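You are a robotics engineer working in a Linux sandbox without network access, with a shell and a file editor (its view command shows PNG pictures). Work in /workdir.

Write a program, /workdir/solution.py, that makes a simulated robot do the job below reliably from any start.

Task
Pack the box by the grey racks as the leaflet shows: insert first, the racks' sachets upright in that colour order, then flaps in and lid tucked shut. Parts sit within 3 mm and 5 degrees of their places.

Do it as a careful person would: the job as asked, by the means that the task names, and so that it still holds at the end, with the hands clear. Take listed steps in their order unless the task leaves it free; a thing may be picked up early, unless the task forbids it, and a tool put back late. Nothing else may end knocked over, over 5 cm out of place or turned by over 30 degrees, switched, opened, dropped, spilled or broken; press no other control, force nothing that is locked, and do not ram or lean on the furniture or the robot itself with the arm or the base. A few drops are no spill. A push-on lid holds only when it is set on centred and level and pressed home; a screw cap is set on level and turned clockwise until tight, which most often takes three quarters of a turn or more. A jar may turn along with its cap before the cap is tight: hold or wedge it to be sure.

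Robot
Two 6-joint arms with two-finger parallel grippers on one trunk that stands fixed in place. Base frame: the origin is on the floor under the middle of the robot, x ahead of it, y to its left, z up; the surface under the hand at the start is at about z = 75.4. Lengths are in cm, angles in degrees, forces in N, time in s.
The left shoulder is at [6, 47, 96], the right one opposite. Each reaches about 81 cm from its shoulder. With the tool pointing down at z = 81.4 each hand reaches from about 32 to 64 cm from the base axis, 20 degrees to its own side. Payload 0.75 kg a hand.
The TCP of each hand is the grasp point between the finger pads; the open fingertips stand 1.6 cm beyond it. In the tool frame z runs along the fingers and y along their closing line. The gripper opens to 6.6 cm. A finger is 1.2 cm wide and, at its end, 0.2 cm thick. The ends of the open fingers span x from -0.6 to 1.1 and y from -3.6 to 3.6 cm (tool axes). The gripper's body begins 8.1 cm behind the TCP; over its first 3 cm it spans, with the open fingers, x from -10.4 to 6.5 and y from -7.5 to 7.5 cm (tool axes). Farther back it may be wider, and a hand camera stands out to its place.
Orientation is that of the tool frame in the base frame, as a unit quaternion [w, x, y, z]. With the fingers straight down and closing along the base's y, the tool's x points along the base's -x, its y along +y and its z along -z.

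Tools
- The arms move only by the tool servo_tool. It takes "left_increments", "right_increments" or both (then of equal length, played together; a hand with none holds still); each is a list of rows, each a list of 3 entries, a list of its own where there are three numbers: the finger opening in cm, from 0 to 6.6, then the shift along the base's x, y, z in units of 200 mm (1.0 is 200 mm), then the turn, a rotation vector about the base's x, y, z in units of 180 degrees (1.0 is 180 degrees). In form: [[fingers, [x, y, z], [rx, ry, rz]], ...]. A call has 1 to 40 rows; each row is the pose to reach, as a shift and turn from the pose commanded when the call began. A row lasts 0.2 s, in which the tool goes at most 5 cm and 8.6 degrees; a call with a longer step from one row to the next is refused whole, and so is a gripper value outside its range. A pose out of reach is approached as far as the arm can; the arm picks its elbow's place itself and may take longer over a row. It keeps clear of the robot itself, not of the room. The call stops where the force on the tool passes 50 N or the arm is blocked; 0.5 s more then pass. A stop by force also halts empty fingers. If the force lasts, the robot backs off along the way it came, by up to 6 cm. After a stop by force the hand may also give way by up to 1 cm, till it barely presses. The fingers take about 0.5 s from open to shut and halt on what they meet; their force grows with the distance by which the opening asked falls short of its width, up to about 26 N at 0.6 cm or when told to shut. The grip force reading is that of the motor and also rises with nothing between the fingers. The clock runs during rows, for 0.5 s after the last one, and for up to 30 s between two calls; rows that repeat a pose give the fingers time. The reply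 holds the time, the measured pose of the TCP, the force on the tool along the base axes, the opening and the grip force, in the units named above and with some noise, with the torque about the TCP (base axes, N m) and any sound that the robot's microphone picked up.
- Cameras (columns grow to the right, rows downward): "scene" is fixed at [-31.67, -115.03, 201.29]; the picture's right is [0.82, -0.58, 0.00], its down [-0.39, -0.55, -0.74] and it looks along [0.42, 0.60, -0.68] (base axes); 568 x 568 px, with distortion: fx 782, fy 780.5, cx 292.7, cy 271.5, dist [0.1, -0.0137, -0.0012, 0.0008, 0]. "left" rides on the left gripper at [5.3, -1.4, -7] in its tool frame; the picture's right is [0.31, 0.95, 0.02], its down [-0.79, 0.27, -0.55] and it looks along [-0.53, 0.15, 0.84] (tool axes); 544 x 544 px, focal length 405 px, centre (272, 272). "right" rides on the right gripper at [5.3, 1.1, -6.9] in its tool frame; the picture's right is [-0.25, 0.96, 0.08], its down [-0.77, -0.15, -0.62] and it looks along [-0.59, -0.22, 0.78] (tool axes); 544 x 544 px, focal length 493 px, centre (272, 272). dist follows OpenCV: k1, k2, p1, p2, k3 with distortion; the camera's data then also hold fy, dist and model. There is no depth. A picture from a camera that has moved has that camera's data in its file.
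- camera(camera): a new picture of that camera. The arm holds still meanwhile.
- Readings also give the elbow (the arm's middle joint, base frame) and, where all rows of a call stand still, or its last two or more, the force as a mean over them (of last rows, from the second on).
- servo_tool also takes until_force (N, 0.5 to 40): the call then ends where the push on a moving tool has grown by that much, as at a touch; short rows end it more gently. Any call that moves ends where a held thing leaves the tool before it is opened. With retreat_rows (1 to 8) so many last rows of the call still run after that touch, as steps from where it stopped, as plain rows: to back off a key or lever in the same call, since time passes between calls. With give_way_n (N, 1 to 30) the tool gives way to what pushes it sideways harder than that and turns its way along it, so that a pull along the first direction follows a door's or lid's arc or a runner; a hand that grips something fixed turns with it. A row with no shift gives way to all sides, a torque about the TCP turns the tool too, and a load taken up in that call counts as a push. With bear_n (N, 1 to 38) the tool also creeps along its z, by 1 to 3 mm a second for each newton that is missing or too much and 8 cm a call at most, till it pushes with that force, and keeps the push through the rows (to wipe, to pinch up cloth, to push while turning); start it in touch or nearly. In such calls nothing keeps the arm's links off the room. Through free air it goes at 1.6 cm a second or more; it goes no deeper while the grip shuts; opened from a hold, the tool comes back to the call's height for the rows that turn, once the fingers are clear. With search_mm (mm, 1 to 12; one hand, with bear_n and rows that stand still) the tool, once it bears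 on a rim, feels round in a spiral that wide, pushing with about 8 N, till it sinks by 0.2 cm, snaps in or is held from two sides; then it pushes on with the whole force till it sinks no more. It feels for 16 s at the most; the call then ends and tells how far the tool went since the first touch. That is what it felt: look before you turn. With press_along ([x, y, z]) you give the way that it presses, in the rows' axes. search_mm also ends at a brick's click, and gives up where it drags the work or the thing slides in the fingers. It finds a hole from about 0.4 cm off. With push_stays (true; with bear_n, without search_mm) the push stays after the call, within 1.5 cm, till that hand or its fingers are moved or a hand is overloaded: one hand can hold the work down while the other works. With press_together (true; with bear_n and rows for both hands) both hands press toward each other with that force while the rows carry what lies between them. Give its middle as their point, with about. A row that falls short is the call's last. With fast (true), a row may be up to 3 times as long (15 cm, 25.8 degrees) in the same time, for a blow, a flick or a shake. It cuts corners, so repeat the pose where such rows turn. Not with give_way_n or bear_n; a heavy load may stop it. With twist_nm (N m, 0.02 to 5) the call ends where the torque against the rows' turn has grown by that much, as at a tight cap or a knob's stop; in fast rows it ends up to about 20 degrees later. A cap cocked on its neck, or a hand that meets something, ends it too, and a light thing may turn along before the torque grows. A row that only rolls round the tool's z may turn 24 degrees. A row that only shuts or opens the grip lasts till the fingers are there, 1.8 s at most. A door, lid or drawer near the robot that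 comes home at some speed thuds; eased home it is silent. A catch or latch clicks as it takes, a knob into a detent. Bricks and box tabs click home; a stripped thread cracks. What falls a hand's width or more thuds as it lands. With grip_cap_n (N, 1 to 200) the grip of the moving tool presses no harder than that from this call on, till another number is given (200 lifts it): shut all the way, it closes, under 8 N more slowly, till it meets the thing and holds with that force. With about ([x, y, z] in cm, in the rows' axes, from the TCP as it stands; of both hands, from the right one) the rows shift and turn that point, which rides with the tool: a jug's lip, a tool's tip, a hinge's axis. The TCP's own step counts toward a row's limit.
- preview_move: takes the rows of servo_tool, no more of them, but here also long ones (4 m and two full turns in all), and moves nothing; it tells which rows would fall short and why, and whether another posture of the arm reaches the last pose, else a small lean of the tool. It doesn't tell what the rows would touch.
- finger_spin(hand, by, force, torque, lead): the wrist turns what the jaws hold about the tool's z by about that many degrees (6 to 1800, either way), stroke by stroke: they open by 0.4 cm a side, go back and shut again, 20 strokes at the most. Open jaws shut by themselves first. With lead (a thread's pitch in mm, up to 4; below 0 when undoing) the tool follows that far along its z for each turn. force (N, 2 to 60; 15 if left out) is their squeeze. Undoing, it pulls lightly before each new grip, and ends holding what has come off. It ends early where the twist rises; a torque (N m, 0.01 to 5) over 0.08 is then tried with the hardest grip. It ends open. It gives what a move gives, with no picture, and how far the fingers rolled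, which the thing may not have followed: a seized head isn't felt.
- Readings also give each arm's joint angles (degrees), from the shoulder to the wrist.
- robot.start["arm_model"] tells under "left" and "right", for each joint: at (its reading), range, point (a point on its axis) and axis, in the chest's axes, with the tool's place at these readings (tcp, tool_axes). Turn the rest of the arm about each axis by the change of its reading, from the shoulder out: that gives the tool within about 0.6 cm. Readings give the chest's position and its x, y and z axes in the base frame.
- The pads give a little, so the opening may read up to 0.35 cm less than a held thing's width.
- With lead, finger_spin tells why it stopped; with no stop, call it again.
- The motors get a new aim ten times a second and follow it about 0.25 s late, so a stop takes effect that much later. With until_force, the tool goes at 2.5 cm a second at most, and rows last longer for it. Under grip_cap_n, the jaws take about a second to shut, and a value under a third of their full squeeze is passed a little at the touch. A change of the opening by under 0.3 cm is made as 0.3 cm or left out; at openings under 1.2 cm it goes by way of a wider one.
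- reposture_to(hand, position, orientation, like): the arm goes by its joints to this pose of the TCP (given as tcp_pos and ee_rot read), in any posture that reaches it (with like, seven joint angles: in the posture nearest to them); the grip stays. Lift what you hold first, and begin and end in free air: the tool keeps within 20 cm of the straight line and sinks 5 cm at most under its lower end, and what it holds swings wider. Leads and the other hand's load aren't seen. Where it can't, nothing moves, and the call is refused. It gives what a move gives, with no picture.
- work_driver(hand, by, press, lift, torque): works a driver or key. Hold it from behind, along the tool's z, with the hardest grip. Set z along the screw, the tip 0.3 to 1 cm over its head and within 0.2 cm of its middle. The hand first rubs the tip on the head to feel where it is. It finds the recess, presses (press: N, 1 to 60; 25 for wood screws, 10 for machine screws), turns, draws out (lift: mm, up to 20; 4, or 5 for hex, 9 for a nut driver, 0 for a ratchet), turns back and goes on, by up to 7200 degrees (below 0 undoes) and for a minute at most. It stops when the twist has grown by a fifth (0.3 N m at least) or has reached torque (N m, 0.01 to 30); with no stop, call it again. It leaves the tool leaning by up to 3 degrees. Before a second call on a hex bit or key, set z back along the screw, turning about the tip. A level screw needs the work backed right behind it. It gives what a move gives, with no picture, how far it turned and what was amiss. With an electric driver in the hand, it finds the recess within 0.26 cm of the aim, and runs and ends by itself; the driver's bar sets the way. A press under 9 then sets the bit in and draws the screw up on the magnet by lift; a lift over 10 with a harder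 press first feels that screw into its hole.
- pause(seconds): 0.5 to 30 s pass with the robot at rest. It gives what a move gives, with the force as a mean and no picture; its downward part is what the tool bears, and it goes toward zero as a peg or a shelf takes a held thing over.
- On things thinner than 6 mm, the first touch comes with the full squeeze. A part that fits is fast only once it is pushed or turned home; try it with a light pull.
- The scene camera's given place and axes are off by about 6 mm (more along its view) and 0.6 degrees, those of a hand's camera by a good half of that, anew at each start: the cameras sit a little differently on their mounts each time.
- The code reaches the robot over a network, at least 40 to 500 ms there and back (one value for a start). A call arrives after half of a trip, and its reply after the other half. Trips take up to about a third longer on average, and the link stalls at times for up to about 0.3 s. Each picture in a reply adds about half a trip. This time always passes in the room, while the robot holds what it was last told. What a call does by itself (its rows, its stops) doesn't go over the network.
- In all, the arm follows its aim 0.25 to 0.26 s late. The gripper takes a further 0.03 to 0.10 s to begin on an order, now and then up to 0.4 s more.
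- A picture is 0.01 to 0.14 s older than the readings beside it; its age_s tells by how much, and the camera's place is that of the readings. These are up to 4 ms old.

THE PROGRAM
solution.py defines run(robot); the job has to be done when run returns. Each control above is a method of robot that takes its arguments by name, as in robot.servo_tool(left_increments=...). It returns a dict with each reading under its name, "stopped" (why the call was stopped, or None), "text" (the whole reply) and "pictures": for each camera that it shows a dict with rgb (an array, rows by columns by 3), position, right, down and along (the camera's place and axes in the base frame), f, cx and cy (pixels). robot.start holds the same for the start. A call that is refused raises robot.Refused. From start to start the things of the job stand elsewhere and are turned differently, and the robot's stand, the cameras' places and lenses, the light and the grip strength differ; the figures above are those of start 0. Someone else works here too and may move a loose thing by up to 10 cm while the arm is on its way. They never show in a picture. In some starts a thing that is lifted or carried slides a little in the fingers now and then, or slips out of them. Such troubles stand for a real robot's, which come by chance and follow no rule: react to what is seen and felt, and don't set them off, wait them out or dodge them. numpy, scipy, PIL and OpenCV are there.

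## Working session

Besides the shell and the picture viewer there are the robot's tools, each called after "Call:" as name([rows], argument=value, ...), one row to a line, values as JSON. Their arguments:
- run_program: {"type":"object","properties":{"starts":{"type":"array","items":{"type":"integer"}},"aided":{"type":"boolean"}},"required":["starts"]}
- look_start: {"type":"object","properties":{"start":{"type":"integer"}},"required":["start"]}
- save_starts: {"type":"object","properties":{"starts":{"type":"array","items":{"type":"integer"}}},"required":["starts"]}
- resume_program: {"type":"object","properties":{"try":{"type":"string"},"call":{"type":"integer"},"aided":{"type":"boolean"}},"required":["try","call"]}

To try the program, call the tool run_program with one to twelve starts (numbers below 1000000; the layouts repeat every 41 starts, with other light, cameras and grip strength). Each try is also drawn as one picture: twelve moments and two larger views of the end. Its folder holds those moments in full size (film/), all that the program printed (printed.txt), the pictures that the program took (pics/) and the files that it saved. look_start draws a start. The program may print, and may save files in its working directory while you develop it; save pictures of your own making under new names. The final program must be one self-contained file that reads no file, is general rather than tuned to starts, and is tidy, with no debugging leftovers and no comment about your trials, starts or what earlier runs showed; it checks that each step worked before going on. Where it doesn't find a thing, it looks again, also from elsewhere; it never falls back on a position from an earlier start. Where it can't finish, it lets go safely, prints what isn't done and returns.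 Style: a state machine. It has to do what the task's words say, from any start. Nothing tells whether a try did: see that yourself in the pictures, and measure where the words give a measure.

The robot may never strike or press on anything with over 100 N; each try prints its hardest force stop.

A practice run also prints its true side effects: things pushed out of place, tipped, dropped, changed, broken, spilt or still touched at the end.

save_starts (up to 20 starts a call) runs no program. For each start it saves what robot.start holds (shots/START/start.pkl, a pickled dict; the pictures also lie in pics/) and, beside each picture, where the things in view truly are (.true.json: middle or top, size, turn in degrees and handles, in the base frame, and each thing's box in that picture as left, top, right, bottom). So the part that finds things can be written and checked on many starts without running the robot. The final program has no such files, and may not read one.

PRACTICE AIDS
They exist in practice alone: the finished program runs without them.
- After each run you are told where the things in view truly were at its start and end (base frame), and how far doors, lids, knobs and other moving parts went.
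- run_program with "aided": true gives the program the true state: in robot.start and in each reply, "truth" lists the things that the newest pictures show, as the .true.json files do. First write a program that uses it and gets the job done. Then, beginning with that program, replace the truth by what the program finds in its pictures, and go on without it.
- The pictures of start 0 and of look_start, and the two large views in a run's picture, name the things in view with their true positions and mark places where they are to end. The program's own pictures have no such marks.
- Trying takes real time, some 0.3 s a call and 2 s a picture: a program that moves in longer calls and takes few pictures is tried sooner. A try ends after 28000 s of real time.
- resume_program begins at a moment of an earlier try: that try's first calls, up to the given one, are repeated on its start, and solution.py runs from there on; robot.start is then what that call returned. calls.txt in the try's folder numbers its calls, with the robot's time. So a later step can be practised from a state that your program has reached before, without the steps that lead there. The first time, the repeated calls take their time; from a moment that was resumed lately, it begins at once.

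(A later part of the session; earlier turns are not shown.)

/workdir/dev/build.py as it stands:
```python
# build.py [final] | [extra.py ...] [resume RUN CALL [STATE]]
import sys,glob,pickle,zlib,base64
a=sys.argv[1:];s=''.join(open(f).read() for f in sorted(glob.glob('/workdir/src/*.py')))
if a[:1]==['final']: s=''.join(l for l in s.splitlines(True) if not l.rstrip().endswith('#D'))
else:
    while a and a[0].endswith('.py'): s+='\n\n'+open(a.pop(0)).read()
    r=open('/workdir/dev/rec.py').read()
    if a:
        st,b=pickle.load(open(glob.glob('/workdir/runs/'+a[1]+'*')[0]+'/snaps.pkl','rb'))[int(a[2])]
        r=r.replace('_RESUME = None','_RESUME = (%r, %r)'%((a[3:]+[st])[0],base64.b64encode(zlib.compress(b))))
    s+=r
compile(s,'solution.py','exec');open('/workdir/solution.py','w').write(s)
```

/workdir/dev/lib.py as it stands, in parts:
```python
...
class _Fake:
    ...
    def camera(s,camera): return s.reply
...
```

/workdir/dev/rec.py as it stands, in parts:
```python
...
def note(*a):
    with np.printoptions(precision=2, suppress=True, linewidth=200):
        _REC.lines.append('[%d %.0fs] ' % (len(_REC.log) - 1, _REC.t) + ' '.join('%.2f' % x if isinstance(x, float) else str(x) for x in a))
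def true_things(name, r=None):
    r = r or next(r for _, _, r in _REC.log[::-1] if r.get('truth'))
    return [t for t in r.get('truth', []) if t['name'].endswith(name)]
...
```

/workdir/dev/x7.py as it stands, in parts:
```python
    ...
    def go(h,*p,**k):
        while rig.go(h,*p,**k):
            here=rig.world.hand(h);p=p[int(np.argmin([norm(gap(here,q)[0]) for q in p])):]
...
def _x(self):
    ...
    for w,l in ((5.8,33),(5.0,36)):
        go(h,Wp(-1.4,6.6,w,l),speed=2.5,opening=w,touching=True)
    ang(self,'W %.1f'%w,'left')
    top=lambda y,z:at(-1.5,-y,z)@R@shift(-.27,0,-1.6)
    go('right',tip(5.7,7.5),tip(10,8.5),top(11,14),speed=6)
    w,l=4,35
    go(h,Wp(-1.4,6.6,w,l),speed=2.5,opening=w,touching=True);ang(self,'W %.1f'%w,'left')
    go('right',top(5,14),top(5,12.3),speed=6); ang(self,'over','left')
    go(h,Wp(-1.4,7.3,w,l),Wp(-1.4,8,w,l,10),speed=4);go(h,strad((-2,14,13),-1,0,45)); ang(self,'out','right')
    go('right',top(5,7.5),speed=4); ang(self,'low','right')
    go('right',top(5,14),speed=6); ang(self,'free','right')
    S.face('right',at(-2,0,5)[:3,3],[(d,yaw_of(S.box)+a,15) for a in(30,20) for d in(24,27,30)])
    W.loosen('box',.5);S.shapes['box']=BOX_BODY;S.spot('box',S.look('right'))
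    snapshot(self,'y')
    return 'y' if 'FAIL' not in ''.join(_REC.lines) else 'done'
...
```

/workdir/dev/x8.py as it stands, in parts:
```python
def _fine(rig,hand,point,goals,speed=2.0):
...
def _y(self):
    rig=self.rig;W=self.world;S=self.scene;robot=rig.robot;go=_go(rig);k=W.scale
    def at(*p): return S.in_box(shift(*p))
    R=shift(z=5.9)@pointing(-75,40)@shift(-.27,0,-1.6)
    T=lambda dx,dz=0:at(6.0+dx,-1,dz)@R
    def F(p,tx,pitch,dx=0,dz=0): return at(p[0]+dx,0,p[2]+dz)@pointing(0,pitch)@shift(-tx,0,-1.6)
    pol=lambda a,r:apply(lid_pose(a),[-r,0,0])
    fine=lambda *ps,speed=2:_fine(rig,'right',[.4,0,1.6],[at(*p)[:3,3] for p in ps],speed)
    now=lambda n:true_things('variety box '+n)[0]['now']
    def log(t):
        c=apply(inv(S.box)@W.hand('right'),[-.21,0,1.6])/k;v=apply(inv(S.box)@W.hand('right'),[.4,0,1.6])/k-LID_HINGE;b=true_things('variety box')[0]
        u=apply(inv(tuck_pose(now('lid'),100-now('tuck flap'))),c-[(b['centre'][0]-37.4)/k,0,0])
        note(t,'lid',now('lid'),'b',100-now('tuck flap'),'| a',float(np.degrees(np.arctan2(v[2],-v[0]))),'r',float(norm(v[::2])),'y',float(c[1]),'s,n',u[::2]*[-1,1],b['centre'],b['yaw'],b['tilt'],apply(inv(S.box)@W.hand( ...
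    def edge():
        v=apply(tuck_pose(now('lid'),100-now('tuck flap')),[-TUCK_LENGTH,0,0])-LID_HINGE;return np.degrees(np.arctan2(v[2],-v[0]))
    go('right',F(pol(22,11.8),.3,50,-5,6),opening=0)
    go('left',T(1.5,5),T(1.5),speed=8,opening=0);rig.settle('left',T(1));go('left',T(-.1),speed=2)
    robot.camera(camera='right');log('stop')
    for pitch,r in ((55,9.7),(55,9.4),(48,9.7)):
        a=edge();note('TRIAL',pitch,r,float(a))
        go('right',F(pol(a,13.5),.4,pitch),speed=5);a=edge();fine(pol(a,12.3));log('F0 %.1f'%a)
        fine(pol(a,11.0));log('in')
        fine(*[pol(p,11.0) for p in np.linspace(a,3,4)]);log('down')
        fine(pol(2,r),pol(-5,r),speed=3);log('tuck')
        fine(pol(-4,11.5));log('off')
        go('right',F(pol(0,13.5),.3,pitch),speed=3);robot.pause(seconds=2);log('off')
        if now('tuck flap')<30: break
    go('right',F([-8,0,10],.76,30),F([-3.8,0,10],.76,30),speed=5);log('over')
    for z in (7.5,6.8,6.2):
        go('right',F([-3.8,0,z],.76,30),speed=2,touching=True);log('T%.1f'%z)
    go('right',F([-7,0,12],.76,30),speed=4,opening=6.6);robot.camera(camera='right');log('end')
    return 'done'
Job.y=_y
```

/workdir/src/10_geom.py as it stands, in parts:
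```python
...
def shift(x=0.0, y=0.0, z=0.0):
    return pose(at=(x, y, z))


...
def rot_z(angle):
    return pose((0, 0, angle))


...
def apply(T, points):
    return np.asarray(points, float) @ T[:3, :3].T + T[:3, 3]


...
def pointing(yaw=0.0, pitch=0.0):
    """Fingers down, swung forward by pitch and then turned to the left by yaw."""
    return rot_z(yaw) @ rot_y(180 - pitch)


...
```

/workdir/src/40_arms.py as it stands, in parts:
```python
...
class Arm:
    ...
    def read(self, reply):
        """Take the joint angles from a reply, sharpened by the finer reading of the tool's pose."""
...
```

```bash
cd /workdir && cat runs/029_start25/notes.txt | cut -c1-180
```

```text
[0 0s] == y
[7 618s] stop lid 27.80 b 38.00 | a 32.71 r 18.92 y -0.05 s,n [5.27 7.01] [37.3, -0.2, 79.0] -88.00 0 [ 6.06 -1.09  6.36] [  0.94 -51.32  -0.74]
[7 618s] TRIAL 55 9.70 22.00
[9 623s] F0 22.0 lid 27.80 b 38.00 | a 21.43 r 12.22 y 0.04 s,n [1.84 0.57] [37.3, -0.2, 79.0] -88.00 0 [ 6.06 -1.09  6.36] [ -1.37 -54.11  -0.61]
[10 624s] in lid 30.20 b 64.70 | a 20.83 r 11.11 y 0.06 s,n [1.46 0.19] [37.5, -0.2, 79.0] -89.00 0 [ 6.08 -1.1   6.38] [ -2.63 -52.36  -0.11]
[11 627s] down lid 7.40 b 45.20 | a 1.76 r 11.22 y -0.42 s,n [ 0.95 -0.  ] [37.5, -0.3, 79.0] -88.00 0 [ 6.08 -1.12  6.44] [ -7.32 -38.79  10.39]
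[12 629s] tuck lid 0.80 b 36.20 | a -2.23 r 10.33 y -0.00 s,n [ 0.27 -0.1 ] [37.9, 0.0, 79.0] -89.00 0 [ 6.32 -1.    6.52] [-12.71 -31.85  17.47]
[13 631s] off lid 1.80 b 40.50 | a -5.06 r 11.69 y -0.67 s,n [1.75 0.04] [37.8, -0.1, 79.0] -89.00 0 [ 6.24 -1.04  6.53] [-10.5  -30.1   19.65]
[15 637s] off lid 20.40 b 40.50 | a 0.52 r 13.47 y -0.29 s,n [ 4.74 -1.37] [37.8, -0.1, 79.0] -89.00 0 [ 6.22 -1.05  6.55] [  0.11 -54.86   0.26]
[15 637s] TRIAL 55 9.40 14.25
[17 641s] F0 14.4 lid 20.70 b 40.50 | a 15.49 r 12.38 y 0.11 s,n [2.25 1.05] [37.8, -0.1, 79.0] -89.00 0 [ 6.19 -1.06  6.55] [ -0.59 -55.32  -0.2 ]
[18 643s] in lid 22.00 b 52.70 | a 14.08 r 11.15 y 0.12 s,n [1.53 0.22] [37.8, -0.1, 79.0] -89.00 0 [ 6.19 -1.06  6.55] [ -2.08 -53.45   0.7 ]
[19 645s] down lid 10.90 b 49.60 | a 3.59 r 11.17 y 0.11 s,n [1.38 0.11] [37.8, -0.1, 79.0] -89.00 0 [ 6.18 -1.07  6.55] [ -5.15 -46.05   5.72]
[20 647s] tuck lid 0.70 b 32.40 | a 0.43 r 9.73 y 0.20 s,n [-0.43  0.13] [38.0, 0.0, 79.0] -90.00 0 [ 6.36 -0.97  6.57] [ -9.93 -39.8   11.27]
[21 649s] off lid 2.60 b 35.40 | a -3.39 r 11.48 y -0.26 s,n [1.55 0.06] [37.9, 0.0, 79.0] -90.00 0 [ 6.29 -1.02  6.58] [ -8.65 -36.84  14.72]
[23 654s] off lid 18.60 b 36.30 | a 0.24 r 13.37 y -0.14 s,n [ 4.52 -1.37] [37.9, 0.0, 79.0] -90.00 0 [ 6.27 -1.03  6.58] [ -0.13 -55.03   0.13]
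[23 654s] TRIAL 48 9.70 13.03
[25 658s] F0 13.2 lid 18.90 b 36.30 | a 14.34 r 12.23 y 0.15 s,n [2.06 0.85] [37.8, 0.0, 79.0] -90.00 0 [ 6.23 -1.06  6.58] [ -1.15 -47.74   0.58]
[26 660s] in lid 20.40 b 51.00 | a 13.08 r 11.12 y -0.02 s,n [1.39 0.14] [37.8, 0.0, 79.0] -90.00 0 [ 6.22 -1.06  6.58] [ -2.61 -45.82   2.4 ]
[27 662s] down lid 8.90 b 45.00 | a 3.32 r 10.96 y -0.19 s,n [0.99 0.02] [37.8, 0.0, 79.0] -90.00 0 [ 6.21 -1.07  6.58] [ -5.95 -37.73   9.16]
[28 664s] tuck lid 1.00 b 38.70 | a -1.94 r 10.36 y 0.02 s,n [ 0.3  -0.08] [37.9, 0.0, 79.0] -90.00 0 [ 6.24 -1.06  6.58] [-11.55 -29.14  18.6 ]
[29 666s] off lid 1.50 b 37.00 | a -3.87 r 11.29 y -0.55 s,n [1.34 0.01] [37.9, 0.0, 79.0] -90.00 0 [ 6.22 -1.07  6.59] [ -9.97 -27.32  20.89]
[31 671s] off lid 18.30 b 37.20 | a -0.23 r 13.22 y -0.33 s,n [ 4.27 -1.48] [37.8, 0.0, 79.0] -90.00 0 [ 6.21 -1.07  6.58] [  0.3  -48.3    0.46]
[32 674s] over lid 18.30 b 37.20 | a 19.62 r 9.78 y 0.13 s,n [-0.68  0.19] [37.8, 0.0, 79.0] -90.00 0 [ 6.19 -1.08  6.58] [ -0.27 -29.43   0.18]
[33 677s] T7.5 lid 4.10 b 37.30 | a 6.27 r 8.57 y -0.11 s,n [-1.76 -0.52] [37.8, 0.0, 79.0] -90.00 0 [ 6.19 -1.09  6.59] [  0.28 -30.24  -0.05]
[34 678s] T6.8 lid 0.80 b 34.20 | a 2.67 r 8.53 y -0.14 s,n [-1.8 -0.5] [37.8, 0.0, 79.0] -90.00 0 [ 6.18 -1.09  6.59] [  0.23 -30.29   0.29]
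[35 679s] T6.2 lid 0.10 b 20.00 | a 1.57 r 8.51 y -0.04 s,n [-1.86 -0.11] [37.8, 0.0, 79.0] -91.00 0 [ 6.18 -1.09  6.59] [ -0.05 -30.33   0.36]
[37 682s] end lid 17.70 b 40.10 | a 25.79 r 12.90 y 0.01 s,n [0.48 3.26] [37.7, -2.9, 79.0] -86.00 0 [ 6.17 -1.12  6.6 ] [  0.1  -30.15   0.49]
[37 682s] == done
[37 682s] real 372.89 cpu 0.65
```

```bash
cd /workdir && python3 - <<'EOF'
s=open('dev/x8.py').read()
a=s.index("    for pitch,r in");b=s.index("        go('right',F(pol(0,13.5)")
s=s[:a]+'''    for pitch,r,mode in ((64,9.7,0),(60,9.3,1),(64,9.3,0)):
        a=edge();note('TRIAL',pitch,r,float(a))
        go('right',F(pol(a,13.5),.4,pitch),speed=5);a=edge();fine(pol(a,12.3));log('F0 %.1f'%a)
        fine(pol(a,11.0));log('in')
        go('right',*[F(pol(p,10.8),.4,pitch) for p in np.linspace(a,6,3)],speed=3,touching=True);log('down')
        if mode==0: fine(pol(3,r),pol(-5,r),speed=3)
        else: go('right',F(pol(3,r),.4,pitch),F(pol(-5,r),.4,pitch),speed=3,touching=True)
        log('tuck')
        fine(pol(-3,11.5));log('off')
'''+s[b:]
s=s.replace("speed=4,opening=6.6)","speed=4)")
open('dev/x8.py','w').write(s)
EOF
python3 dev/build.py dev/xl.py dev/x7.py dev/x8.py resume 019 30 y
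```

```text
(no output)
```

Call:
resume_program(try="019_start25", call=394, aided=true)

```text
start 25: the program ran to its end; ended at 679 s after 37 calls; force stops 0; side effects: vb box lid is still touched; picture: runs/030_start25/film.png
truly, at the start (base frame, cm): variety box middle [40.2, 0.7, 79.0], turned -93.0 degrees; slotted insert middle [50.6, 18.2, 77.1], turned -110.0 degrees; orange sachet middle [37.3, -18.9, 79.5]; orange sachet middle [33.7, 15.9, 79.5]; lemon sachet middle [38.1, -24.9, 79.5]; lemon sachet middle [33.1, 18.9, 79.5]; apple sachet middle [34.4, 13.0, 79.5]; apple sachet middle [31.7, 24.8, 79.5]; berry sachet middle [37.2, -15.8, 79.5]; berry sachet middle [37.2, -12.8, 79.5]; grape sachet middle [37.3, -21.9, 79.5]; grape sachet middle [32.4, 21.9, 79.5]; variety box left dust flap middle [40.9, 8.1, 83.3], turned to 118.0 degrees (shut 0.0, open 150.0); variety box right dust flap middle [40.0, -6.6, 83.3], turned to 118.0 degrees (shut 0.0, open 150.0); variety box tuck flap middle [49.3, 0.2, 92.3], turned to 62.0 degrees (shut 10.0, open 80.0); variety box lid middle [47.4, 0.3, 87.0], turned to 115.0 degrees (shut 0.0, open 115.0)
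truly, at the end (base frame, cm): variety box middle [37.8, 0.2, 79.0], turned -93.0 degrees; slotted insert middle [37.6, 0.1, 77.3], turned -93.0 degrees; orange sachet middle [37.9, 4.2, 79.0]; orange sachet middle [37.8, 5.6, 79.0]; lemon sachet middle [37.7, 1.7, 79.0]; lemon sachet middle [37.9, 3.1, 79.0]; apple sachet middle [37.9, -0.7, 79.0]; apple sachet middle [37.5, 0.6, 79.0]; berry sachet middle [37.6, -3.0, 79.0]; berry sachet middle [37.9, -1.8, 79.0]; grape sachet middle [37.2, -5.4, 79.0]; grape sachet middle [37.7, -4.2, 79.0]; variety box tuck flap middle [32.5, 0.4, 85.0], turned to 59.3 degrees (shut 10.0, open 80.0); variety box lid middle [38.0, 0.2, 83.9], turned to 17.7 degrees (shut 0.0, open 115.0); variety box right dust flap middle [37.7, -5.4, 82.4], turned to 6.5 degrees (shut 0.0, open 150.0); variety box left dust flap middle [38.3, 5.8, 82.4], turned to 6.5 degrees (shut 0.0, open 150.0)
truly, parts that move: variety box left dust flap turns from 0 (shut) to 150 (open) degrees: 118 at the start, 0.9 to 118 on the way, 6.5 at the end; variety box right dust flap turns from 0 (shut) to 150 (open) degrees: 118 at the start, 0.9 to 118 on the way, 6.5 at the end; variety box tuck flap turns from 10 (shut) to 80 (open) degrees: 62 at the start, 24.8 to 80 on the way, 59.3 at the end; variety box lid turns from 0 (shut) to 115 (open) degrees: 115 at the start, 0.2 to 115 on the way, 17.7 at the end
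```

```bash
cd /workdir && cat runs/030_start25/notes.txt | cut -c1-180
```

```text
[0 0s] == y
[7 618s] stop lid 27.90 b 38.00 | a 32.65 r 18.86 y -0.15 s,n [5.36 6.95] [37.4, -0.2, 79.0] -88.00 0 [ 6.13 -1.03  6.24] [  1.23 -51.18  -0.82]
[7 618s] TRIAL 64 9.70 22.10
[9 623s] F0 22.1 lid 27.90 b 38.00 | a 20.59 r 12.20 y -0.17 s,n [2.1  0.46] [37.4, -0.2, 79.0] -88.00 0 [ 6.13 -1.03  6.24] [ -0.92 -62.63  -0.7 ]
[10 624s] in lid 32.30 b 68.10 | a 22.11 r 11.11 y -0.02 s,n [1.55 0.26] [37.4, -0.2, 79.0] -89.00 0 [ 6.13 -1.03  6.24] [ -1.87 -62.28  -1.17]
[11 627s] down lid 14.60 b 75.20 | a 3.56 r 10.95 y -0.19 s,n [1.55 0.06] [37.4, -0.3, 79.0] -88.00 0 [ 6.13 -1.04  6.26] [  0.45 -63.97  -0.46]
[12 629s] tuck lid 3.20 b 66.40 | a -2.46 r 10.32 y 0.32 s,n [ 0.49 -0.08] [37.7, 0.0, 79.0] -90.00 0 [ 6.35 -0.92  6.38] [ -2.06 -60.24  -0.43]
[13 631s] off lid 3.60 b 41.20 | a -2.48 r 11.47 y -0.19 s,n [1.39 0.33] [37.7, 0.0, 79.0] -90.00 0 [ 6.26 -0.96  6.39] [ -0.69 -59.96   1.22]
[15 635s] off lid 21.70 b 41.10 | a 0.11 r 13.46 y -0.14 s,n [ 4.77 -1.68] [37.6, 0.0, 79.0] -90.00 0 [ 6.25 -0.97  6.39] [  0.2  -64.32   0.06]
[15 635s] TRIAL 60 9.30 15.47
[17 639s] F0 15.7 lid 22.00 b 41.10 | a 16.85 r 12.40 y 0.07 s,n [2.1  1.07] [37.6, -0.1, 79.0] -90.00 0 [ 6.21 -0.99  6.39] [ -0.66 -59.52   0.6 ]
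[18 640s] in lid 23.40 b 56.10 | a 15.34 r 11.20 y 0.01 s,n [1.42 0.26] [37.6, -0.1, 79.0] -90.00 0 [ 6.2  -1.    6.39] [ -1.84 -57.45   1.72]
[19 643s] down lid 16.10 b 63.90 | a 7.32 r 11.00 y 0.14 s,n [1.34 0.17] [37.6, 0.0, 79.0] -90.00 0 [ 6.19 -1.    6.39] [ -0.43 -59.8   -0.13]
[20 645s] tuck lid 3.10 b 66.10 | a -1.20 r 9.96 y 0.66 s,n [ 0.24 -0.  ] [38.0, 0.2, 79.0] -90.00 0 [ 6.49 -0.8   6.42] [ -1.03 -60.27  -0.59]
[21 647s] off lid 3.20 b 41.40 | a -3.60 r 11.47 y -0.05 s,n [1.55 0.27] [37.8, 0.0, 79.0] -91.00 0 [ 6.28 -0.96  6.44] [  0.9  -59.29   1.64]
[23 652s] off lid 19.90 b 41.40 | a 1.17 r 13.34 y 0.02 s,n [ 4.48 -1.08] [37.7, 0.0, 79.0] -91.00 0 [ 6.25 -0.98  6.44] [ -0.28 -60.12   0.07]
[23 652s] TRIAL 64 9.30 13.63
[25 655s] F0 13.8 lid 20.30 b 41.40 | a 14.16 r 12.57 y 0.10 s,n [2.46 1.07] [37.7, 0.0, 79.0] -91.00 0 [ 6.22 -1.    6.44] [ -0.74 -63.45  -0.02]
[26 656s] in lid 21.00 b 48.40 | a 13.84 r 11.33 y 0.10 s,n [1.53 0.37] [37.7, 0.0, 79.0] -91.00 0 [ 6.21 -1.02  6.45] [ -1.63 -62.46  -0.  ]
[27 659s] down lid 14.50 b 69.20 | a 4.76 r 10.81 y 0.22 s,n [1.44 0.16] [37.7, 0.0, 79.0] -91.00 0 [ 6.21 -1.02  6.45] [  0.1  -63.88  -0.27]
[28 661s] tuck lid 3.10 b 65.60 | a -2.05 r 10.14 y 0.57 s,n [ 0.41 -0.02] [37.9, 0.3, 79.0] -92.00 0 [ 6.37 -0.91  6.46] [ -2.68 -59.64   1.14]
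[29 662s] off lid 4.70 b 41.00 | a -2.64 r 11.51 y -0.13 s,n [1.66 0.19] [37.8, 0.2, 79.0] -92.00 0 [ 6.32 -0.95  6.48] [ -0.86 -59.2    3.12]
[31 667s] off lid 19.40 b 41.00 | a -0.26 r 13.56 y 0.00 s,n [ 4.88 -1.16] [37.8, 0.2, 79.0] -93.00 0 [ 6.3  -0.96  6.48] [  0.04 -64.37  -0.04]
[32 671s] over lid 16.00 b 42.00 | a 18.45 r 9.62 y 0.03 s,n [-0.94  0.15] [37.8, 0.2, 79.0] -93.00 0 [ 6.23 -1.02  6.5 ] [  0.51 -29.22   0.7 ]
[33 673s] T7.5 lid 5.10 b 41.90 | a 7.54 r 8.56 y 0.02 s,n [-1.74 -0.64] [37.8, 0.2, 79.0] -93.00 0 [ 6.22 -1.03  6.5 ] [  0.13 -30.2   -0.4 ]
[34 675s] T6.8 lid 1.00 b 39.00 | a 2.92 r 8.48 y -0.03 s,n [-1.79 -0.68] [37.8, 0.2, 79.0] -93.00 0 [ 6.21 -1.03  6.49] [  0.18 -30.2   -0.29]
[35 676s] T6.2 lid 0.20 b 20.00 | a 1.73 r 8.45 y 0.05 s,n [-1.92 -0.12] [37.8, 0.2, 79.0] -93.00 0 [ 6.21 -1.03  6.49] [  0.01 -30.32  -0.19]
[37 679s] end lid 17.70 b 40.70 | a 26.45 r 12.94 y 0.12 s,n [0.46 3.44] [37.8, 0.2, 79.0] -93.00 0 [ 6.2  -1.04  6.51] [ -0.15 -30.17   0.26]
[37 679s] == done
[37 679s] real 289.22 cpu 0.52
```

```bash
cd /workdir && python3 - <<'EOF'
s=open('dev/x8.py').read()
a=s.index("    for pitch,r,mode in");b=s.index("    return 'done'")
s=s[:a]+'''    for pitch,yaw,op in ((56,0,0),(56,20,1.5)):
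        def G(a,r):
            p=pol(a,r);return at(p[0]+(true_things('variety box')[0]['centre'][0]-37.4)/k,-.5,p[2])@pointing(yaw,pitch)@shift(-.4,op/2+.23*bool(op),-1.6)
        a=edge();note('TRIAL',pitch,yaw,float(a))
        go('right',G(a,13.5),speed=5,opening=op);a=edge();_fine(rig,'right',[0,0,1.6],[apply(G(a,12.3),[0,0,1.6])]);log('F0 %.1f'%a)
        go('right',G(a,11),speed=3,touching=True);log('in')
        go('right',G(a,9.95),speed=3,touching=True);log('in')
        robot.pause(seconds=5);log('wait')
        for p in np.arange(a-3.5,-7,-3.5):
            go('right',G(p,9.85),speed=3,touching=True);log('p%d'%p)
            if now('tuck flap')>20: break
        go('right',G(max(p,0),13.5),speed=3);robot.pause(seconds=1);log('off')
        if now('tuck flap')<30: break
'''+s[b:]
open('dev/x8.py','w').write(s)
EOF
python3 dev/build.py dev/xl.py dev/x7.py dev/x8.py resume 019 30 y
```

```text
(no output)
```

Call:
resume_program(try="019_start25", call=394, aided=true)

```text
start 25: the program ran to its end; ended at 657 s after 25 calls; force stops 0; side effects: vb box lid is still touched; picture: runs/031_start25/film.png
truly, at the start (base frame, cm): variety box middle [40.2, 0.7, 79.0], turned -93.0 degrees; slotted insert middle [50.6, 18.2, 77.1], turned -110.0 degrees; orange sachet middle [37.3, -18.9, 79.5]; orange sachet middle [33.7, 15.9, 79.5]; lemon sachet middle [38.1, -24.9, 79.5]; lemon sachet middle [33.1, 18.9, 79.5]; apple sachet middle [34.4, 13.0, 79.5]; apple sachet middle [31.7, 24.8, 79.5]; berry sachet middle [37.2, -15.8, 79.5]; berry sachet middle [37.2, -12.8, 79.5]; grape sachet middle [37.3, -21.9, 79.5]; grape sachet middle [32.4, 21.9, 79.5]; variety box left dust flap middle [40.9, 8.1, 83.3], turned to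 118.0 degrees (shut 0.0, open 150.0); variety box right dust flap middle [40.0, -6.6, 83.3], turned to 118.0 degrees (shut 0.0, open 150.0); variety box tuck flap middle [49.3, 0.2, 92.3], turned to 62.0 degrees (shut 10.0, open 80.0); variety box lid middle [47.4, 0.3, 87.0], turned to 115.0 degrees (shut 0.0, open 115.0)
truly, at the end (base frame, cm): variety box middle [37.9, 0.0, 79.0], turned -89.0 degrees; orange sachet middle [37.7, 4.0, 79.0]; orange sachet middle [37.6, 5.4, 79.0]; lemon sachet middle [37.7, 1.5, 79.0]; lemon sachet middle [37.9, 2.9, 79.0]; apple sachet middle [38.1, -0.9, 79.0]; apple sachet middle [37.6, 0.4, 79.0]; berry sachet middle [37.9, -3.2, 79.0]; berry sachet middle [38.2, -2.0, 79.0]; grape sachet middle [37.7, -5.6, 79.0]; grape sachet middle [38.1, -4.4, 79.0]; variety box lid middle [38.8, 0.0, 85.2], turned to 34.7 degrees (shut 0.0, open 115.0); variety box tuck flap middle [33.8, -0.1, 87.9], turned to 58.7 degrees (shut 10.0, open 80.0); variety box right dust flap middle [38.2, -5.7, 82.5], turned to 12.9 degrees (shut 0.0, open 150.0); variety box left dust flap middle [38.0, 5.6, 82.5], turned to 12.9 degrees (shut 0.0, open 150.0); sachet rack middle [37.3, -18.9, 77.2], turned -89.0 degrees
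truly, parts that move: variety box left dust flap turns from 0 (shut) to 150 (open) degrees: 118 at the start, 9.9 to 118 on the way, 12.9 at the end; variety box right dust flap turns from 0 (shut) to 150 (open) degrees: 118 at the start, 9.9 to 118 on the way, 12.9 at the end; variety box tuck flap turns from 10 (shut) to 80 (open) degrees: 62 at the start, -1.8 to 66.8 on the way, 58.7 at the end; variety box lid turns from 0 (shut) to 115 (open) degrees: 115 at the start, 27.4 to 115 on the way, 34.7 at the end
```

```bash
cd /workdir && cat runs/031_start25/notes.txt | cut -c1-150
```

```text
[0 0s] == y
[7 618s] stop lid 27.80 b 38.00 | a 32.64 r 18.84 y -0.11 s,n [5.33 6.96] [37.4, -0.2, 79.0] -88.00 0 [ 6.29 -0.93  6.21] [  0.99 -51.27  -0.72]
[7 618s] TRIAL 56 0 22.00
[9 622s] F0 22.0 lid 27.80 b 38.00 | a 21.02 r 12.19 y -0.58 s,n [1.97 0.49] [37.4, -0.2, 79.0] -88.00 0 [ 6.29 -0.93  6.2 ] [ -1.28 -54.56  -0.19]
[10 624s] in lid 31.60 b 65.60 | a 21.88 r 11.05 y -0.35 s,n [1.5  0.18] [37.5, -0.2, 79.0] -89.00 0 [ 6.3  -0.93  6.21] [ -0.09 -55.83  -0.16]
[11 625s] TEXT ['heard: thud']
[11 625s] in lid 33.60 b 97.40 | a 22.06 r 10.05 y -0.31 s,n [1.51 0.04] [37.6, -0.1, 79.0] -89.00 0 [ 6.31 -0.93  6.26] [ -0.1  -55.93  -0.16]
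[12 631s] wait lid 33.60 b 97.20 | a 22.06 r 10.05 y -0.31 s,n [1.51 0.03] [37.6, -0.1, 79.0] -89.00 0 [ 6.31 -0.93  6.26] [ -0.1  -55.93  -0.16]
[13 632s] p18 lid 34.70 b 77.50 | a 18.82 r 9.70 y -0.27 s,n [ 2.03 -1.05] [37.7, -0.1, 79.0] -89.00 0 [ 6.36 -0.93  6.34] [ -0.37 -55.87  -0.24]
[15 636s] off lid 31.00 b 35.50 | a 19.29 r 13.02 y -0.47 s,n [ 3.55 -0.14] [37.7, -0.2, 79.0] -89.00 0 [ 6.35 -0.93  6.34] [ -0.17 -55.92   0.24]
[15 636s] TRIAL 56 20 25.55
[17 640s] F0 25.5 lid 31.00 b 35.50 | a 24.68 r 12.32 y 0.39 s,n [2.39 0.6 ] [37.7, -0.2, 79.0] -89.00 0 [ 6.35 -0.94  6.33] [-11.62 -52.52 -17.48]
[18 642s] in lid 34.70 b 65.40 | a 25.72 r 11.15 y 0.46 s,n [1.65 0.48] [37.7, -0.1, 79.0] -89.00 0 [ 6.35 -0.94  6.34] [-10.03 -55.33 -18.66]
[19 644s] TEXT ['heard: thud']
[19 644s] in lid 34.70 b 95.90 | a 24.41 r 10.13 y 0.58 s,n [1.41 0.31] [37.8, -0.1, 79.0] -89.00 0 [ 6.37 -0.93  6.35] [ -9.81 -55.24 -18.89]
[20 649s] wait lid 34.70 b 95.30 | a 24.41 r 10.13 y 0.58 s,n [1.41 0.29] [37.8, -0.1, 79.0] -89.00 0 [ 6.37 -0.93  6.35] [ -9.81 -55.24 -18.89]
[21 650s] p22 lid 33.50 b 101.80 | a 23.38 r 9.98 y 0.68 s,n [1.34 0.29] [37.8, 0.0, 79.0] -89.00 0 [ 6.42 -0.89  6.37] [-10.22 -55.53 -18.53]
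[22 652s] p18 lid 34.70 b 95.20 | a 19.58 r 9.86 y 0.43 s,n [ 2.26 -0.  ] [37.9, 0.0, 79.0] -89.00 0 [ 6.46 -0.87  6.41] [ -9.81 -55.42 -18.93]
[23 653s] TEXT ['heard: thud']
[23 653s] p15 lid 34.70 b 33.20 | a 16.05 r 9.63 y 0.34 s,n [ 1.01 -2.63] [37.9, 0.0, 79.0] -89.00 0 [ 6.45 -0.88  6.43] [ -9.68 -55.57 -18.2 ]
[25 657s] off lid 34.70 b 41.30 | a 15.00 r 13.20 y 0.40 s,n [ 4.75 -1.32] [37.9, 0.0, 79.0] -89.00 0 [ 6.45 -0.89  6.43] [ -9.68 -55.14 -18.11]
[25 657s] == done
[25 657s] real 137.58 cpu 0.25
```

```bash
cd /workdir && python3 - <<'EOF'
s=open('dev/x8.py').read()
s=s.replace("[-.21,0,1.6])/k","[-.21,-2.75,1.6])/k").replace("[.4,0,1.6]","[.35,-2.85,1.6]")
a=s.index("    for pitch,yaw,op in");b=s.index("    return 'done'")
s=s[:a]+'''    for pitch,r in ((58,9.5),(58,9.2)):
        def G(a,r,roll=30):
            p=pol(a,r);return at(p[0]+dx,0.3,p[2])@pointing(0,pitch)@rot_z(roll)@shift(-.35,2.85,-1.6)
        dx=(true_things('variety box')[0]['centre'][0]-37.4)/k
        a=edge();note('TRIAL',pitch,float(a))
        go('right',G(a,13.5),speed=5,opening=5.5);a=edge();fine(pol(a,12.3)+[dx,0,0]);log('F0 %.1f'%a)
        go('right',G(a,11),G(a/2+3,10.8),G(6,10.7),speed=3,touching=True);log('down')
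        go('right',G(6,r),speed=3,touching=True);log('in');robot.camera(camera='right')
        go('right',G(4,r,21),speed=3,touching=True);log('unroll')
        go('right',G(-1,r,21),speed=3,touching=True);log('-1')
        go('right',G(-5,r+.4,21),speed=3,touching=True);log('-5');robot.camera(camera='right')
        go('right',G(-3,13.5,21),speed=3);robot.pause(seconds=1);log('off')
        if now('tuck flap')<30: break
    go('right',F([-8,0,10],.76,30),F([-3.8,0,10],.76,30),speed=5);log('over')
    for z in (7.5,6.8,6.2):
        go('right',F([-3.8,0,z],.76,30),speed=2,touching=True);log('T%.1f'%z)
    go('right',F([-3.8,0,8],.76,30),F([-9,0,14],.76,20),speed=4);robot.camera(camera='right');log('end')
'''+s[b:]
open('dev/x8.py','w').write(s)
EOF
python3 dev/build.py dev/xl.py dev/x7.py dev/x8.py resume 019 30 y
```

```text
(no output)
```

Call:
resume_program(try="019_start25", call=394, aided=true)

```text
start 25: the program ran to its end; ended at 666 s after 35 calls; force stops 0; side effects: vb box lid is still touched; picture: runs/032_start25/film.png
truly, at the start (base frame, cm): variety box middle [40.2, 0.7, 79.0], turned -93.0 degrees; slotted insert middle [50.6, 18.2, 77.1], turned -110.0 degrees; orange sachet middle [37.3, -18.9, 79.5]; orange sachet middle [33.7, 15.9, 79.5]; lemon sachet middle [38.1, -24.9, 79.5]; lemon sachet middle [33.1, 18.9, 79.5]; apple sachet middle [34.4, 13.0, 79.5]; apple sachet middle [31.7, 24.8, 79.5]; berry sachet middle [37.2, -15.8, 79.5]; berry sachet middle [37.2, -12.8, 79.5]; grape sachet middle [37.3, -21.9, 79.5]; grape sachet middle [32.4, 21.9, 79.5]; variety box left dust flap middle [40.9, 8.1, 83.3], turned to 118.0 degrees (shut 0.0, open 150.0); variety box right dust flap middle [40.0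, -6.6, 83.3], turned to 118.0 degrees (shut 0.0, open 150.0); variety box tuck flap middle [49.3, 0.2, 92.3], turned to 62.0 degrees (shut 10.0, open 80.0); variety box lid middle [47.4, 0.3, 87.0], turned to 115.0 degrees (shut 0.0, open 115.0)
truly, at the end (base frame, cm): variety box middle [37.8, -0.2, 79.0], turned -89.0 degrees; slotted insert middle [37.7, -0.3, 77.3], turned -89.0 degrees; orange sachet middle [37.6, 3.8, 79.0]; orange sachet middle [37.4, 5.2, 79.0]; lemon sachet middle [37.6, 1.3, 79.0]; lemon sachet middle [37.8, 2.8, 79.0]; apple sachet middle [38.0, -1.0, 79.0]; apple sachet middle [37.5, 0.3, 79.0]; berry sachet middle [37.8, -3.3, 79.0]; berry sachet middle [38.1, -2.1, 79.0]; grape sachet middle [37.6, -5.8, 79.0]; grape sachet middle [38.0, -4.6, 79.0]; variety box lid middle [38.0, -0.2, 83.9], turned to 17.7 degrees (shut 0.0, open 115.0); variety box tuck flap middle [32.5, -0.3, 85.0], turned to 60.8 degrees (shut 10.0, open 80.0); variety box right dust flap middle [38.1, -5.8, 82.4], turned to 6.5 degrees (shut 0.0, open 150.0); variety box left dust flap middle [37.9, 5.5, 82.4], turned to 6.5 degrees (shut 0.0, open 150.0)
truly, parts that move: variety box left dust flap turns from 0 (shut) to 150 (open) degrees: 118 at the start, 0.9 to 118 on the way, 6.5 at the end; variety box right dust flap turns from 0 (shut) to 150 (open) degrees: 118 at the start, 0.9 to 118 on the way, 6.5 at the end; variety box tuck flap turns from 10 (shut) to 80 (open) degrees: 62 at the start, 26.5 to 80 on the way, 60.8 at the end; variety box lid turns from 0 (shut) to 115 (open) degrees: 115 at the start, 0.1 to 115 on the way, 17.7 at the end
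```

```bash
cd /workdir && cat runs/032_start25/notes.txt | cut -c1-150
```

```text
[0 0s] == y
[7 618s] stop lid 27.90 b 38.00 | a 33.01 r 18.88 y -2.96 s,n [5.34 7.02] [37.4, -0.2, 79.0] -88.00 0 [ 6.09 -1.    6.24] [  1.23 -51.18  -0.82]
[7 618s] TRIAL 58 22.10
[9 623s] F0 22.2 lid 28.10 b 38.00 | a 22.54 r 12.34 y 0.00 s,n [1.94 0.75] [37.3, -0.2, 79.0] -88.00 0 [ 6.07 -0.98  6.26] [-15.71 -56.71  27.28]
[10 626s] down lid 15.90 b 73.20 | a 6.93 r 10.89 y 0.06 s,n [1.25 0.07] [37.4, -0.3, 79.0] -88.00 0 [ 6.07 -0.98  6.27] [-15.24 -56.34  27.54]
[11 627s] in lid 9.60 b 70.20 | a 5.41 r 10.22 y 0.41 s,n [0.31 0.  ] [37.7, -0.1, 79.0] -88.00 0 [ 6.33 -0.81  6.31] [-15.45 -56.01  27.43]
[13 629s] unroll lid 7.10 b 67.80 | a 3.05 r 10.08 y 0.53 s,n [ 0.25 -0.05] [37.8, 0.0, 79.0] -89.00 0 [ 6.45 -0.76  6.32] [-11.25 -56.51  19.63]
[14 631s] -1 lid 3.10 b 63.60 | a -1.09 r 10.11 y 0.41 s,n [ 0.25 -0.08] [37.8, -0.1, 79.0] -88.00 0 [ 6.45 -0.75  6.34] [-11.13 -56.62  19.39]
[15 632s] -5 lid 2.70 b 62.60 | a -1.40 r 10.17 y 0.31 s,n [ 0.27 -0.02] [37.8, -0.1, 79.0] -87.00 0 [ 6.42 -0.78  6.35] [-11.05 -57.07  19.54]
[18 636s] off lid 20.40 b 38.00 | a -2.78 r 13.34 y 0.01 s,n [ 4.64 -2.42] [37.6, -0.3, 79.0] -88.00 0 [ 6.23 -0.92  6.35] [-10.42 -57.01  19.54]
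[18 636s] TRIAL 58 14.60
[20 640s] F0 14.8 lid 20.80 b 38.00 | a 15.89 r 12.06 y -0.19 s,n [1.87 0.73] [37.6, -0.3, 79.0] -88.00 0 [ 6.18 -0.94  6.35] [-15.21 -56.15  29.08]
[21 642s] down lid 15.10 b 73.50 | a 7.18 r 10.59 y 0.24 s,n [1.05 0.06] [37.6, -0.2, 79.0] -88.00 0 [ 6.18 -0.95  6.35] [-15.85 -56.77  27.21]
[22 644s] in lid 8.60 b 69.50 | a 5.28 r 9.88 y 0.45 s,n [ 0.13 -0.07] [37.9, -0.1, 79.0] -88.00 0 [ 6.52 -0.72  6.38] [-15.97 -56.05  27.4 ]
[24 646s] unroll lid 8.30 b 69.90 | a 4.94 r 9.72 y 0.47 s,n [ 0.15 -0.04] [38.1, 0.0, 79.0] -87.00 0 [ 6.66 -0.65  6.42] [-11.32 -57.08  19.15]
[25 647s] -1 lid 3.00 b 64.70 | a -0.72 r 9.71 y 0.66 s,n [ 0.18 -0.02] [38.2, 0.0, 79.0] -88.00 0 [ 6.72 -0.62  6.43] [-11.6  -56.95  19.1 ]
[26 649s] -5 lid 2.80 b 63.30 | a -0.94 r 9.73 y 0.70 s,n [ 0.19 -0.01] [38.2, 0.1, 79.0] -88.00 0 [ 6.72 -0.62  6.44] [-11.97 -57.38  19.56]
[29 653s] off lid 19.10 b 37.90 | a -1.95 r 13.04 y 0.10 s,n [ 4.4  -1.97] [37.8, -0.1, 79.0] -89.00 0 [ 6.33 -0.9   6.47] [-10.9  -57.58  19.41]
[30 657s] over lid 18.80 b 37.90 | a 20.70 r 9.75 y -2.48 s,n [-0.72  0.23] [37.8, -0.2, 79.0] -89.00 0 [ 6.28 -0.93  6.48] [  0.   -29.07   0.77]
[31 659s] T7.5 lid 4.60 b 37.90 | a 7.24 r 8.40 y -3.12 s,n [-1.87 -0.6 ] [37.8, -0.2, 79.0] -88.00 0 [ 6.28 -0.93  6.49] [  0.36 -30.35  -0.24]
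[32 660s] T6.8 lid 1.00 b 37.80 | a 2.96 r 8.52 y -2.98 s,n [-1.73 -0.6 ] [37.8, -0.2, 79.0] -88.00 0 [ 6.27 -0.93  6.49] [ -0.25 -30.2    0.3 ]
[33 662s] T6.2 lid 0.10 b 20.00 | a 1.65 r 8.51 y -2.84 s,n [-1.82 -0.11] [37.8, -0.2, 79.0] -89.00 0 [ 6.27 -0.93  6.48] [ -0.51 -30.22   0.16]
[35 666s] end lid 17.70 b 39.20 | a 29.13 r 15.28 y -2.89 s,n [1.62 5.52] [37.8, -0.2, 79.0] -89.00 0 [ 6.25 -0.94  6.49] [  0.31 -20.19   0.16]
[35 666s] == done
[35 666s] real 289.05 cpu 0.52
```

```bash
cd /workdir && python3 - <<'EOF'
s=open('dev/x8.py').read()
s=s.replace("'| a'","'al',90+now('lid')-100+now('tuck flap'),'| a'")
a=s.index("    for pitch,r in");b=s.index("        if now('tuck flap')<30: break")
s=s[:a]+'''    for pitch,r in ((58,9.8),(76,9.9)):
        def G(a,r,pitch=pitch,roll=30):
            p=pol(a,r);return at(p[0]+dx,0.3,p[2])@pointing(0,pitch)@rot_z(roll)@shift(-.35,2.85,-1.6)
        dx=(true_things('variety box')[0]['centre'][0]-37.4)/k
        a=edge();note('TRIAL',pitch,float(a))
        go('right',G(a,13.5),speed=5,opening=5.5);a=edge();fine(pol(a,12.3)+[dx,0,0]);log('F0 %.1f'%a)
        go('right',G(a,11),G(a/2+5,10.8),G(10,10.7),speed=3,touching=True);log('down')
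        go('right',G(10,r),speed=3,touching=True);log('in')
        if pitch<70:
            for a,p in ((10,66),(10,74),(9,82),(6,86),(1,86)):
                go('right',G(a,r+.1,p,21),speed=3,touching=True);log('rot %d'%p)
        else:
            for a in (6,2,-2,-5):
                go('right',G(a,r),speed=3,touching=True);log('a %d'%a)
        robot.camera(camera='right')
        go('right',G(0,13.5,80,21),speed=3);robot.pause(seconds=1);log('off')
'''+s[b:]
open('dev/x8.py','w').write(s)
EOF
python3 dev/build.py dev/xl.py dev/x7.py dev/x8.py resume 019 30 y
```

```text
(no output)
```

Call:
resume_program(try="019_start25", call=394, aided=true)

```text
start 25: the program ran to its end; ended at 672 s after 36 calls; force stops 0; side effects: vb box lid is still touched; picture: runs/033_start25/film.png
truly, at the start (base frame, cm): variety box middle [40.2, 0.7, 79.0], turned -93.0 degrees; slotted insert middle [50.6, 18.2, 77.1], turned -110.0 degrees; orange sachet middle [37.3, -18.9, 79.5]; orange sachet middle [33.7, 15.9, 79.5]; lemon sachet middle [38.1, -24.9, 79.5]; lemon sachet middle [33.1, 18.9, 79.5]; apple sachet middle [34.4, 13.0, 79.5]; apple sachet middle [31.7, 24.8, 79.5]; berry sachet middle [37.2, -15.8, 79.5]; berry sachet middle [37.2, -12.8, 79.5]; grape sachet middle [37.3, -21.9, 79.5]; grape sachet middle [32.4, 21.9, 79.5]; variety box left dust flap middle [40.9, 8.1, 83.3], turned to 118.0 degrees (shut 0.0, open 150.0); variety box right dust flap middle [40.0, -6.6, 83.3], turned to 118.0 degrees (shut 0.0, open 150.0); variety box tuck flap middle [49.3, 0.2, 92.3], turned to 62.0 degrees (shut 10.0, open 80.0); variety box lid middle [47.4, 0.3, 87.0], turned to 115.0 degrees (shut 0.0, open 115.0)
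truly, at the end (base frame, cm): variety box middle [37.7, -0.3, 79.0], turned -87.0 degrees; slotted insert middle [37.6, -0.4, 77.3], turned -87.0 degrees; orange sachet middle [37.4, 3.7, 79.0]; orange sachet middle [37.2, 5.0, 79.0]; lemon sachet middle [37.5, 1.2, 79.0]; lemon sachet middle [37.6, 2.6, 79.0]; apple sachet middle [38.0, -1.2, 79.0]; apple sachet middle [37.5, 0.1, 79.0]; berry sachet middle [37.9, -3.5, 79.0]; berry sachet middle [38.1, -2.3, 79.0]; grape sachet middle [37.8, -5.9, 79.0]; grape sachet middle [38.1, -4.7, 79.0]; variety box lid middle [38.6, -0.3, 85.1], turned to 33.1 degrees (shut 0.0, open 115.0); variety box tuck flap middle [33.5, -0.6, 87.7], turned to 63.3 degrees (shut 10.0, open 80.0); variety box left dust flap middle [37.7, 5.3, 82.5], turned to 12.2 degrees (shut 0.0, open 150.0); variety box right dust flap middle [38.3, -6.0, 82.5], turned to 12.2 degrees (shut 0.0, open 150.0)
truly, parts that move: variety box left dust flap turns from 0 (shut) to 150 (open) degrees: 118 at the start, 3.9 to 118 on the way, 12.2 at the end; variety box right dust flap turns from 0 (shut) to 150 (open) degrees: 118 at the start, 3.9 to 118 on the way, 12.2 at the end; variety box tuck flap turns from 10 (shut) to 80 (open) degrees: 62 at the start, -12 to 63.3 on the way, 63.3 at the end; variety box lid turns from 0 (shut) to 115 (open) degrees: 115 at the start, 9.8 to 115 on the way, 33.1 at the end
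```

```bash
cd /workdir && cat runs/033_start25/notes.txt | cut -c1-150
```

```text
[0 0s] == y
[7 619s] stop lid 27.90 b 38.00 al 79.90 | a 33.03 r 18.94 y -2.86 s,n [5.17 7.03] [37.2, -0.2, 79.0] -88.00 0 [ 6.11 -0.86  6.06] [  0.94 -51.32  -0.
[7 619s] TRIAL 58 22.10
[9 623s] F0 22.2 lid 28.10 b 38.00 al 80.10 | a 21.81 r 12.48 y 0.08 s,n [2.04 0.67] [37.2, -0.2, 79.0] -88.00 0 [ 6.1  -0.86  6.06] [-15.84 -56.73  2
[10 625s] down lid 20.80 b 75.00 al 35.80 | a 10.79 r 11.04 y 0.21 s,n [1.37 0.04] [37.2, -0.3, 79.0] -88.00 0 [ 6.11 -0.87  6.08] [-15.35 -56.29  27.
[11 627s] TEXT ['heard: thud']
[11 627s] in lid 11.70 b 64.20 al 37.50 | a 9.11 r 10.42 y 0.31 s,n [-0.02  0.06] [37.4, -0.2, 79.0] -88.00 0 [ 6.27 -0.79  6.11] [-15.41 -55.88  27.5
[12 629s] rot 66 lid 12.60 b 71.00 al 31.60 | a 10.21 r 10.39 y 0.34 s,n [-0.04  0.21] [37.5, -0.3, 79.0] -87.00 0 [ 6.3  -0.76  6.11] [-12.52 -64.58 
[13 631s] rot 74 lid 12.70 b 78.70 al 24.00 | a 10.15 r 10.33 y 0.33 s,n [-0.04  0.23] [37.5, -0.3, 79.0] -87.00 0 [ 6.3  -0.76  6.11] [-13.92 -72.5  
[14 632s] rot 82 lid 11.90 b 84.00 al 17.90 | a 9.30 r 10.29 y 0.40 s,n [-0.06  0.25] [37.5, -0.2, 79.0] -87.00 0 [ 6.29 -0.75  6.13] [-15.83 -80.39  
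[15 634s] TEXT ['the right wrist leant on something, up to 8 N']
[15 634s] rot 86 lid 14.10 b 79.70 al 24.40 | a 11.53 r 10.42 y 0.56 s,n [0.   0.43] [37.5, -0.1, 79.0] -88.00 0 [ 6.3  -0.75  6.14] [-17.06 -82.99  1
[16 636s] TEXT ["right hand out of reach, approached as far as the arm can: row 5 (row 5: the arm would meet the robot's body; short by 0.7 cm and 1.0
[16 636s] rot 86 lid 12.80 b 79.40 al 23.40 | a 10.23 r 10.41 y 0.68 s,n [-0.01  0.39] [37.5, -0.1, 79.0] -89.00 0 [ 6.3  -0.75  6.14] [-17.51 -82.09 
[18 638s] TEXT ['the right wrist leant on something, up to 7 N']
[19 640s] TEXT ['the right wrist leant on something, up to 6 N']
[19 640s] off lid 24.10 b 37.60 al 76.50 | a 0.92 r 13.20 y -0.32 s,n [ 4.48 -2.4 ] [37.4, -0.2, 79.0] -88.00 0 [ 6.25 -0.79  6.15] [-14.1  -76.59  17
[19 640s] TRIAL 76 18.35
[20 642s] TEXT ['the right wrist leant on something, up to 6 N']
[21 644s] F0 19.3 lid 25.60 b 37.70 al 77.90 | a 21.01 r 12.34 y -0.06 s,n [2.04 1.  ] [37.4, -0.3, 79.0] -88.00 0 [ 6.21 -0.83  6.16] [-20.02 -72.66 
[22 646s] down lid 19.90 b 77.50 al 32.40 | a 12.59 r 10.82 y 0.40 s,n [0.95 0.42] [37.4, -0.2, 79.0] -88.00 0 [ 6.21 -0.83  6.16] [-20.59 -73.75  25.
[23 648s] TEXT ['heard: thud']
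[23 648s] in lid 20.70 b 97.80 al 12.90 | a 12.46 r 10.14 y 0.51 s,n [0.91 0.05] [37.4, -0.2, 79.0] -89.00 0 [ 6.21 -0.83  6.16] [-21.13 -73.96  25.6 
[24 650s] a 6 lid 16.60 b 97.80 al 8.80 | a 8.56 r 10.08 y 0.37 s,n [0.89 0.05] [37.5, -0.2, 79.0] -88.00 0 [ 6.27 -0.79  6.16] [-20.73 -74.13  25.67]
[25 651s] a 2 lid 11.80 b 98.50 al 3.30 | a 3.69 r 10.06 y 0.29 s,n [0.9 0. ] [37.5, -0.3, 79.0] -87.00 0 [ 6.32 -0.78  6.17] [-20.65 -74.02  25.84]
[26 652s] a -2 lid 10.20 b 98.90 al 1.30 | a 1.96 r 10.03 y 0.28 s,n [0.93 0.07] [37.6, -0.3, 79.0] -87.00 0 [ 6.34 -0.77  6.18] [-20.64 -74.09  25.74
[27 654s] a -5 lid 9.80 b 99.20 al 0.60 | a 1.55 r 9.90 y 0.52 s,n [0.93 0.05] [37.7, -0.1, 79.0] -88.00 0 [ 6.44 -0.69  6.18] [-21.01 -74.87  25.66]
[29 656s] TEXT ["right hand out of reach, approached as far as the arm can: row 8 (row 8: the arm would meet the robot's body; short by 0.5 cm and 2.0
[30 658s] TEXT ['the right wrist leant on something, up to 4 N']
[30 658s] off lid 22.60 b 38.50 al 74.10 | a 3.13 r 12.40 y 0.08 s,n [ 3.71 -1.72] [37.6, -0.2, 79.0] -87.00 0 [ 6.33 -0.78  6.22] [-16.42 -78.42  19.
[31 663s] TEXT ['the right wrist leant on something, up to 5 N', 'heard: thud']
[31 663s] over lid 32.80 b 96.50 al 26.30 | a 16.61 r 10.06 y -2.63 s,n [ 2.42 -0.43] [37.5, -0.2, 79.0] -88.00 0 [ 6.27 -0.82  6.23] [  0.29 -29.23  
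[32 665s] T7.5 lid 21.60 b 112.00 al -0.40 | a 6.28 r 9.32 y -2.49 s,n [ 2.45 -0.26] [37.8, -0.1, 79.1] -88.00 1 [ 6.58 -0.63  6.26] [  0.13 -29.35  -
[33 667s] T6.8 lid 17.70 b 112.00 al -4.30 | a 2.34 r 9.30 y -2.51 s,n [ 2.45 -0.2 ] [37.9, -0.1, 79.1] -87.00 1 [ 6.65 -0.61  6.27] [ -0.16 -29.45  -
[34 668s] T6.2 lid 16.90 b 112.00 al -5.10 | a 0.13 r 9.26 y -2.50 s,n [ 2.67 -0.12] [38.0, -0.1, 79.0] -87.00 0 [ 6.71 -0.58  6.29] [ -0.24 -29.61  -
[35 672s] TEXT ['heard: thud']
[36 672s] end lid 33.10 b 36.70 al 86.40 | a 29.78 r 15.41 y -2.86 s,n [4.47 2.58] [37.7, -0.3, 79.0] -87.00 0 [ 6.35 -0.86  6.33] [  0.29 -19.88   0.
[36 672s] == done
[36 672s] real 351.33 cpu 0.57
```

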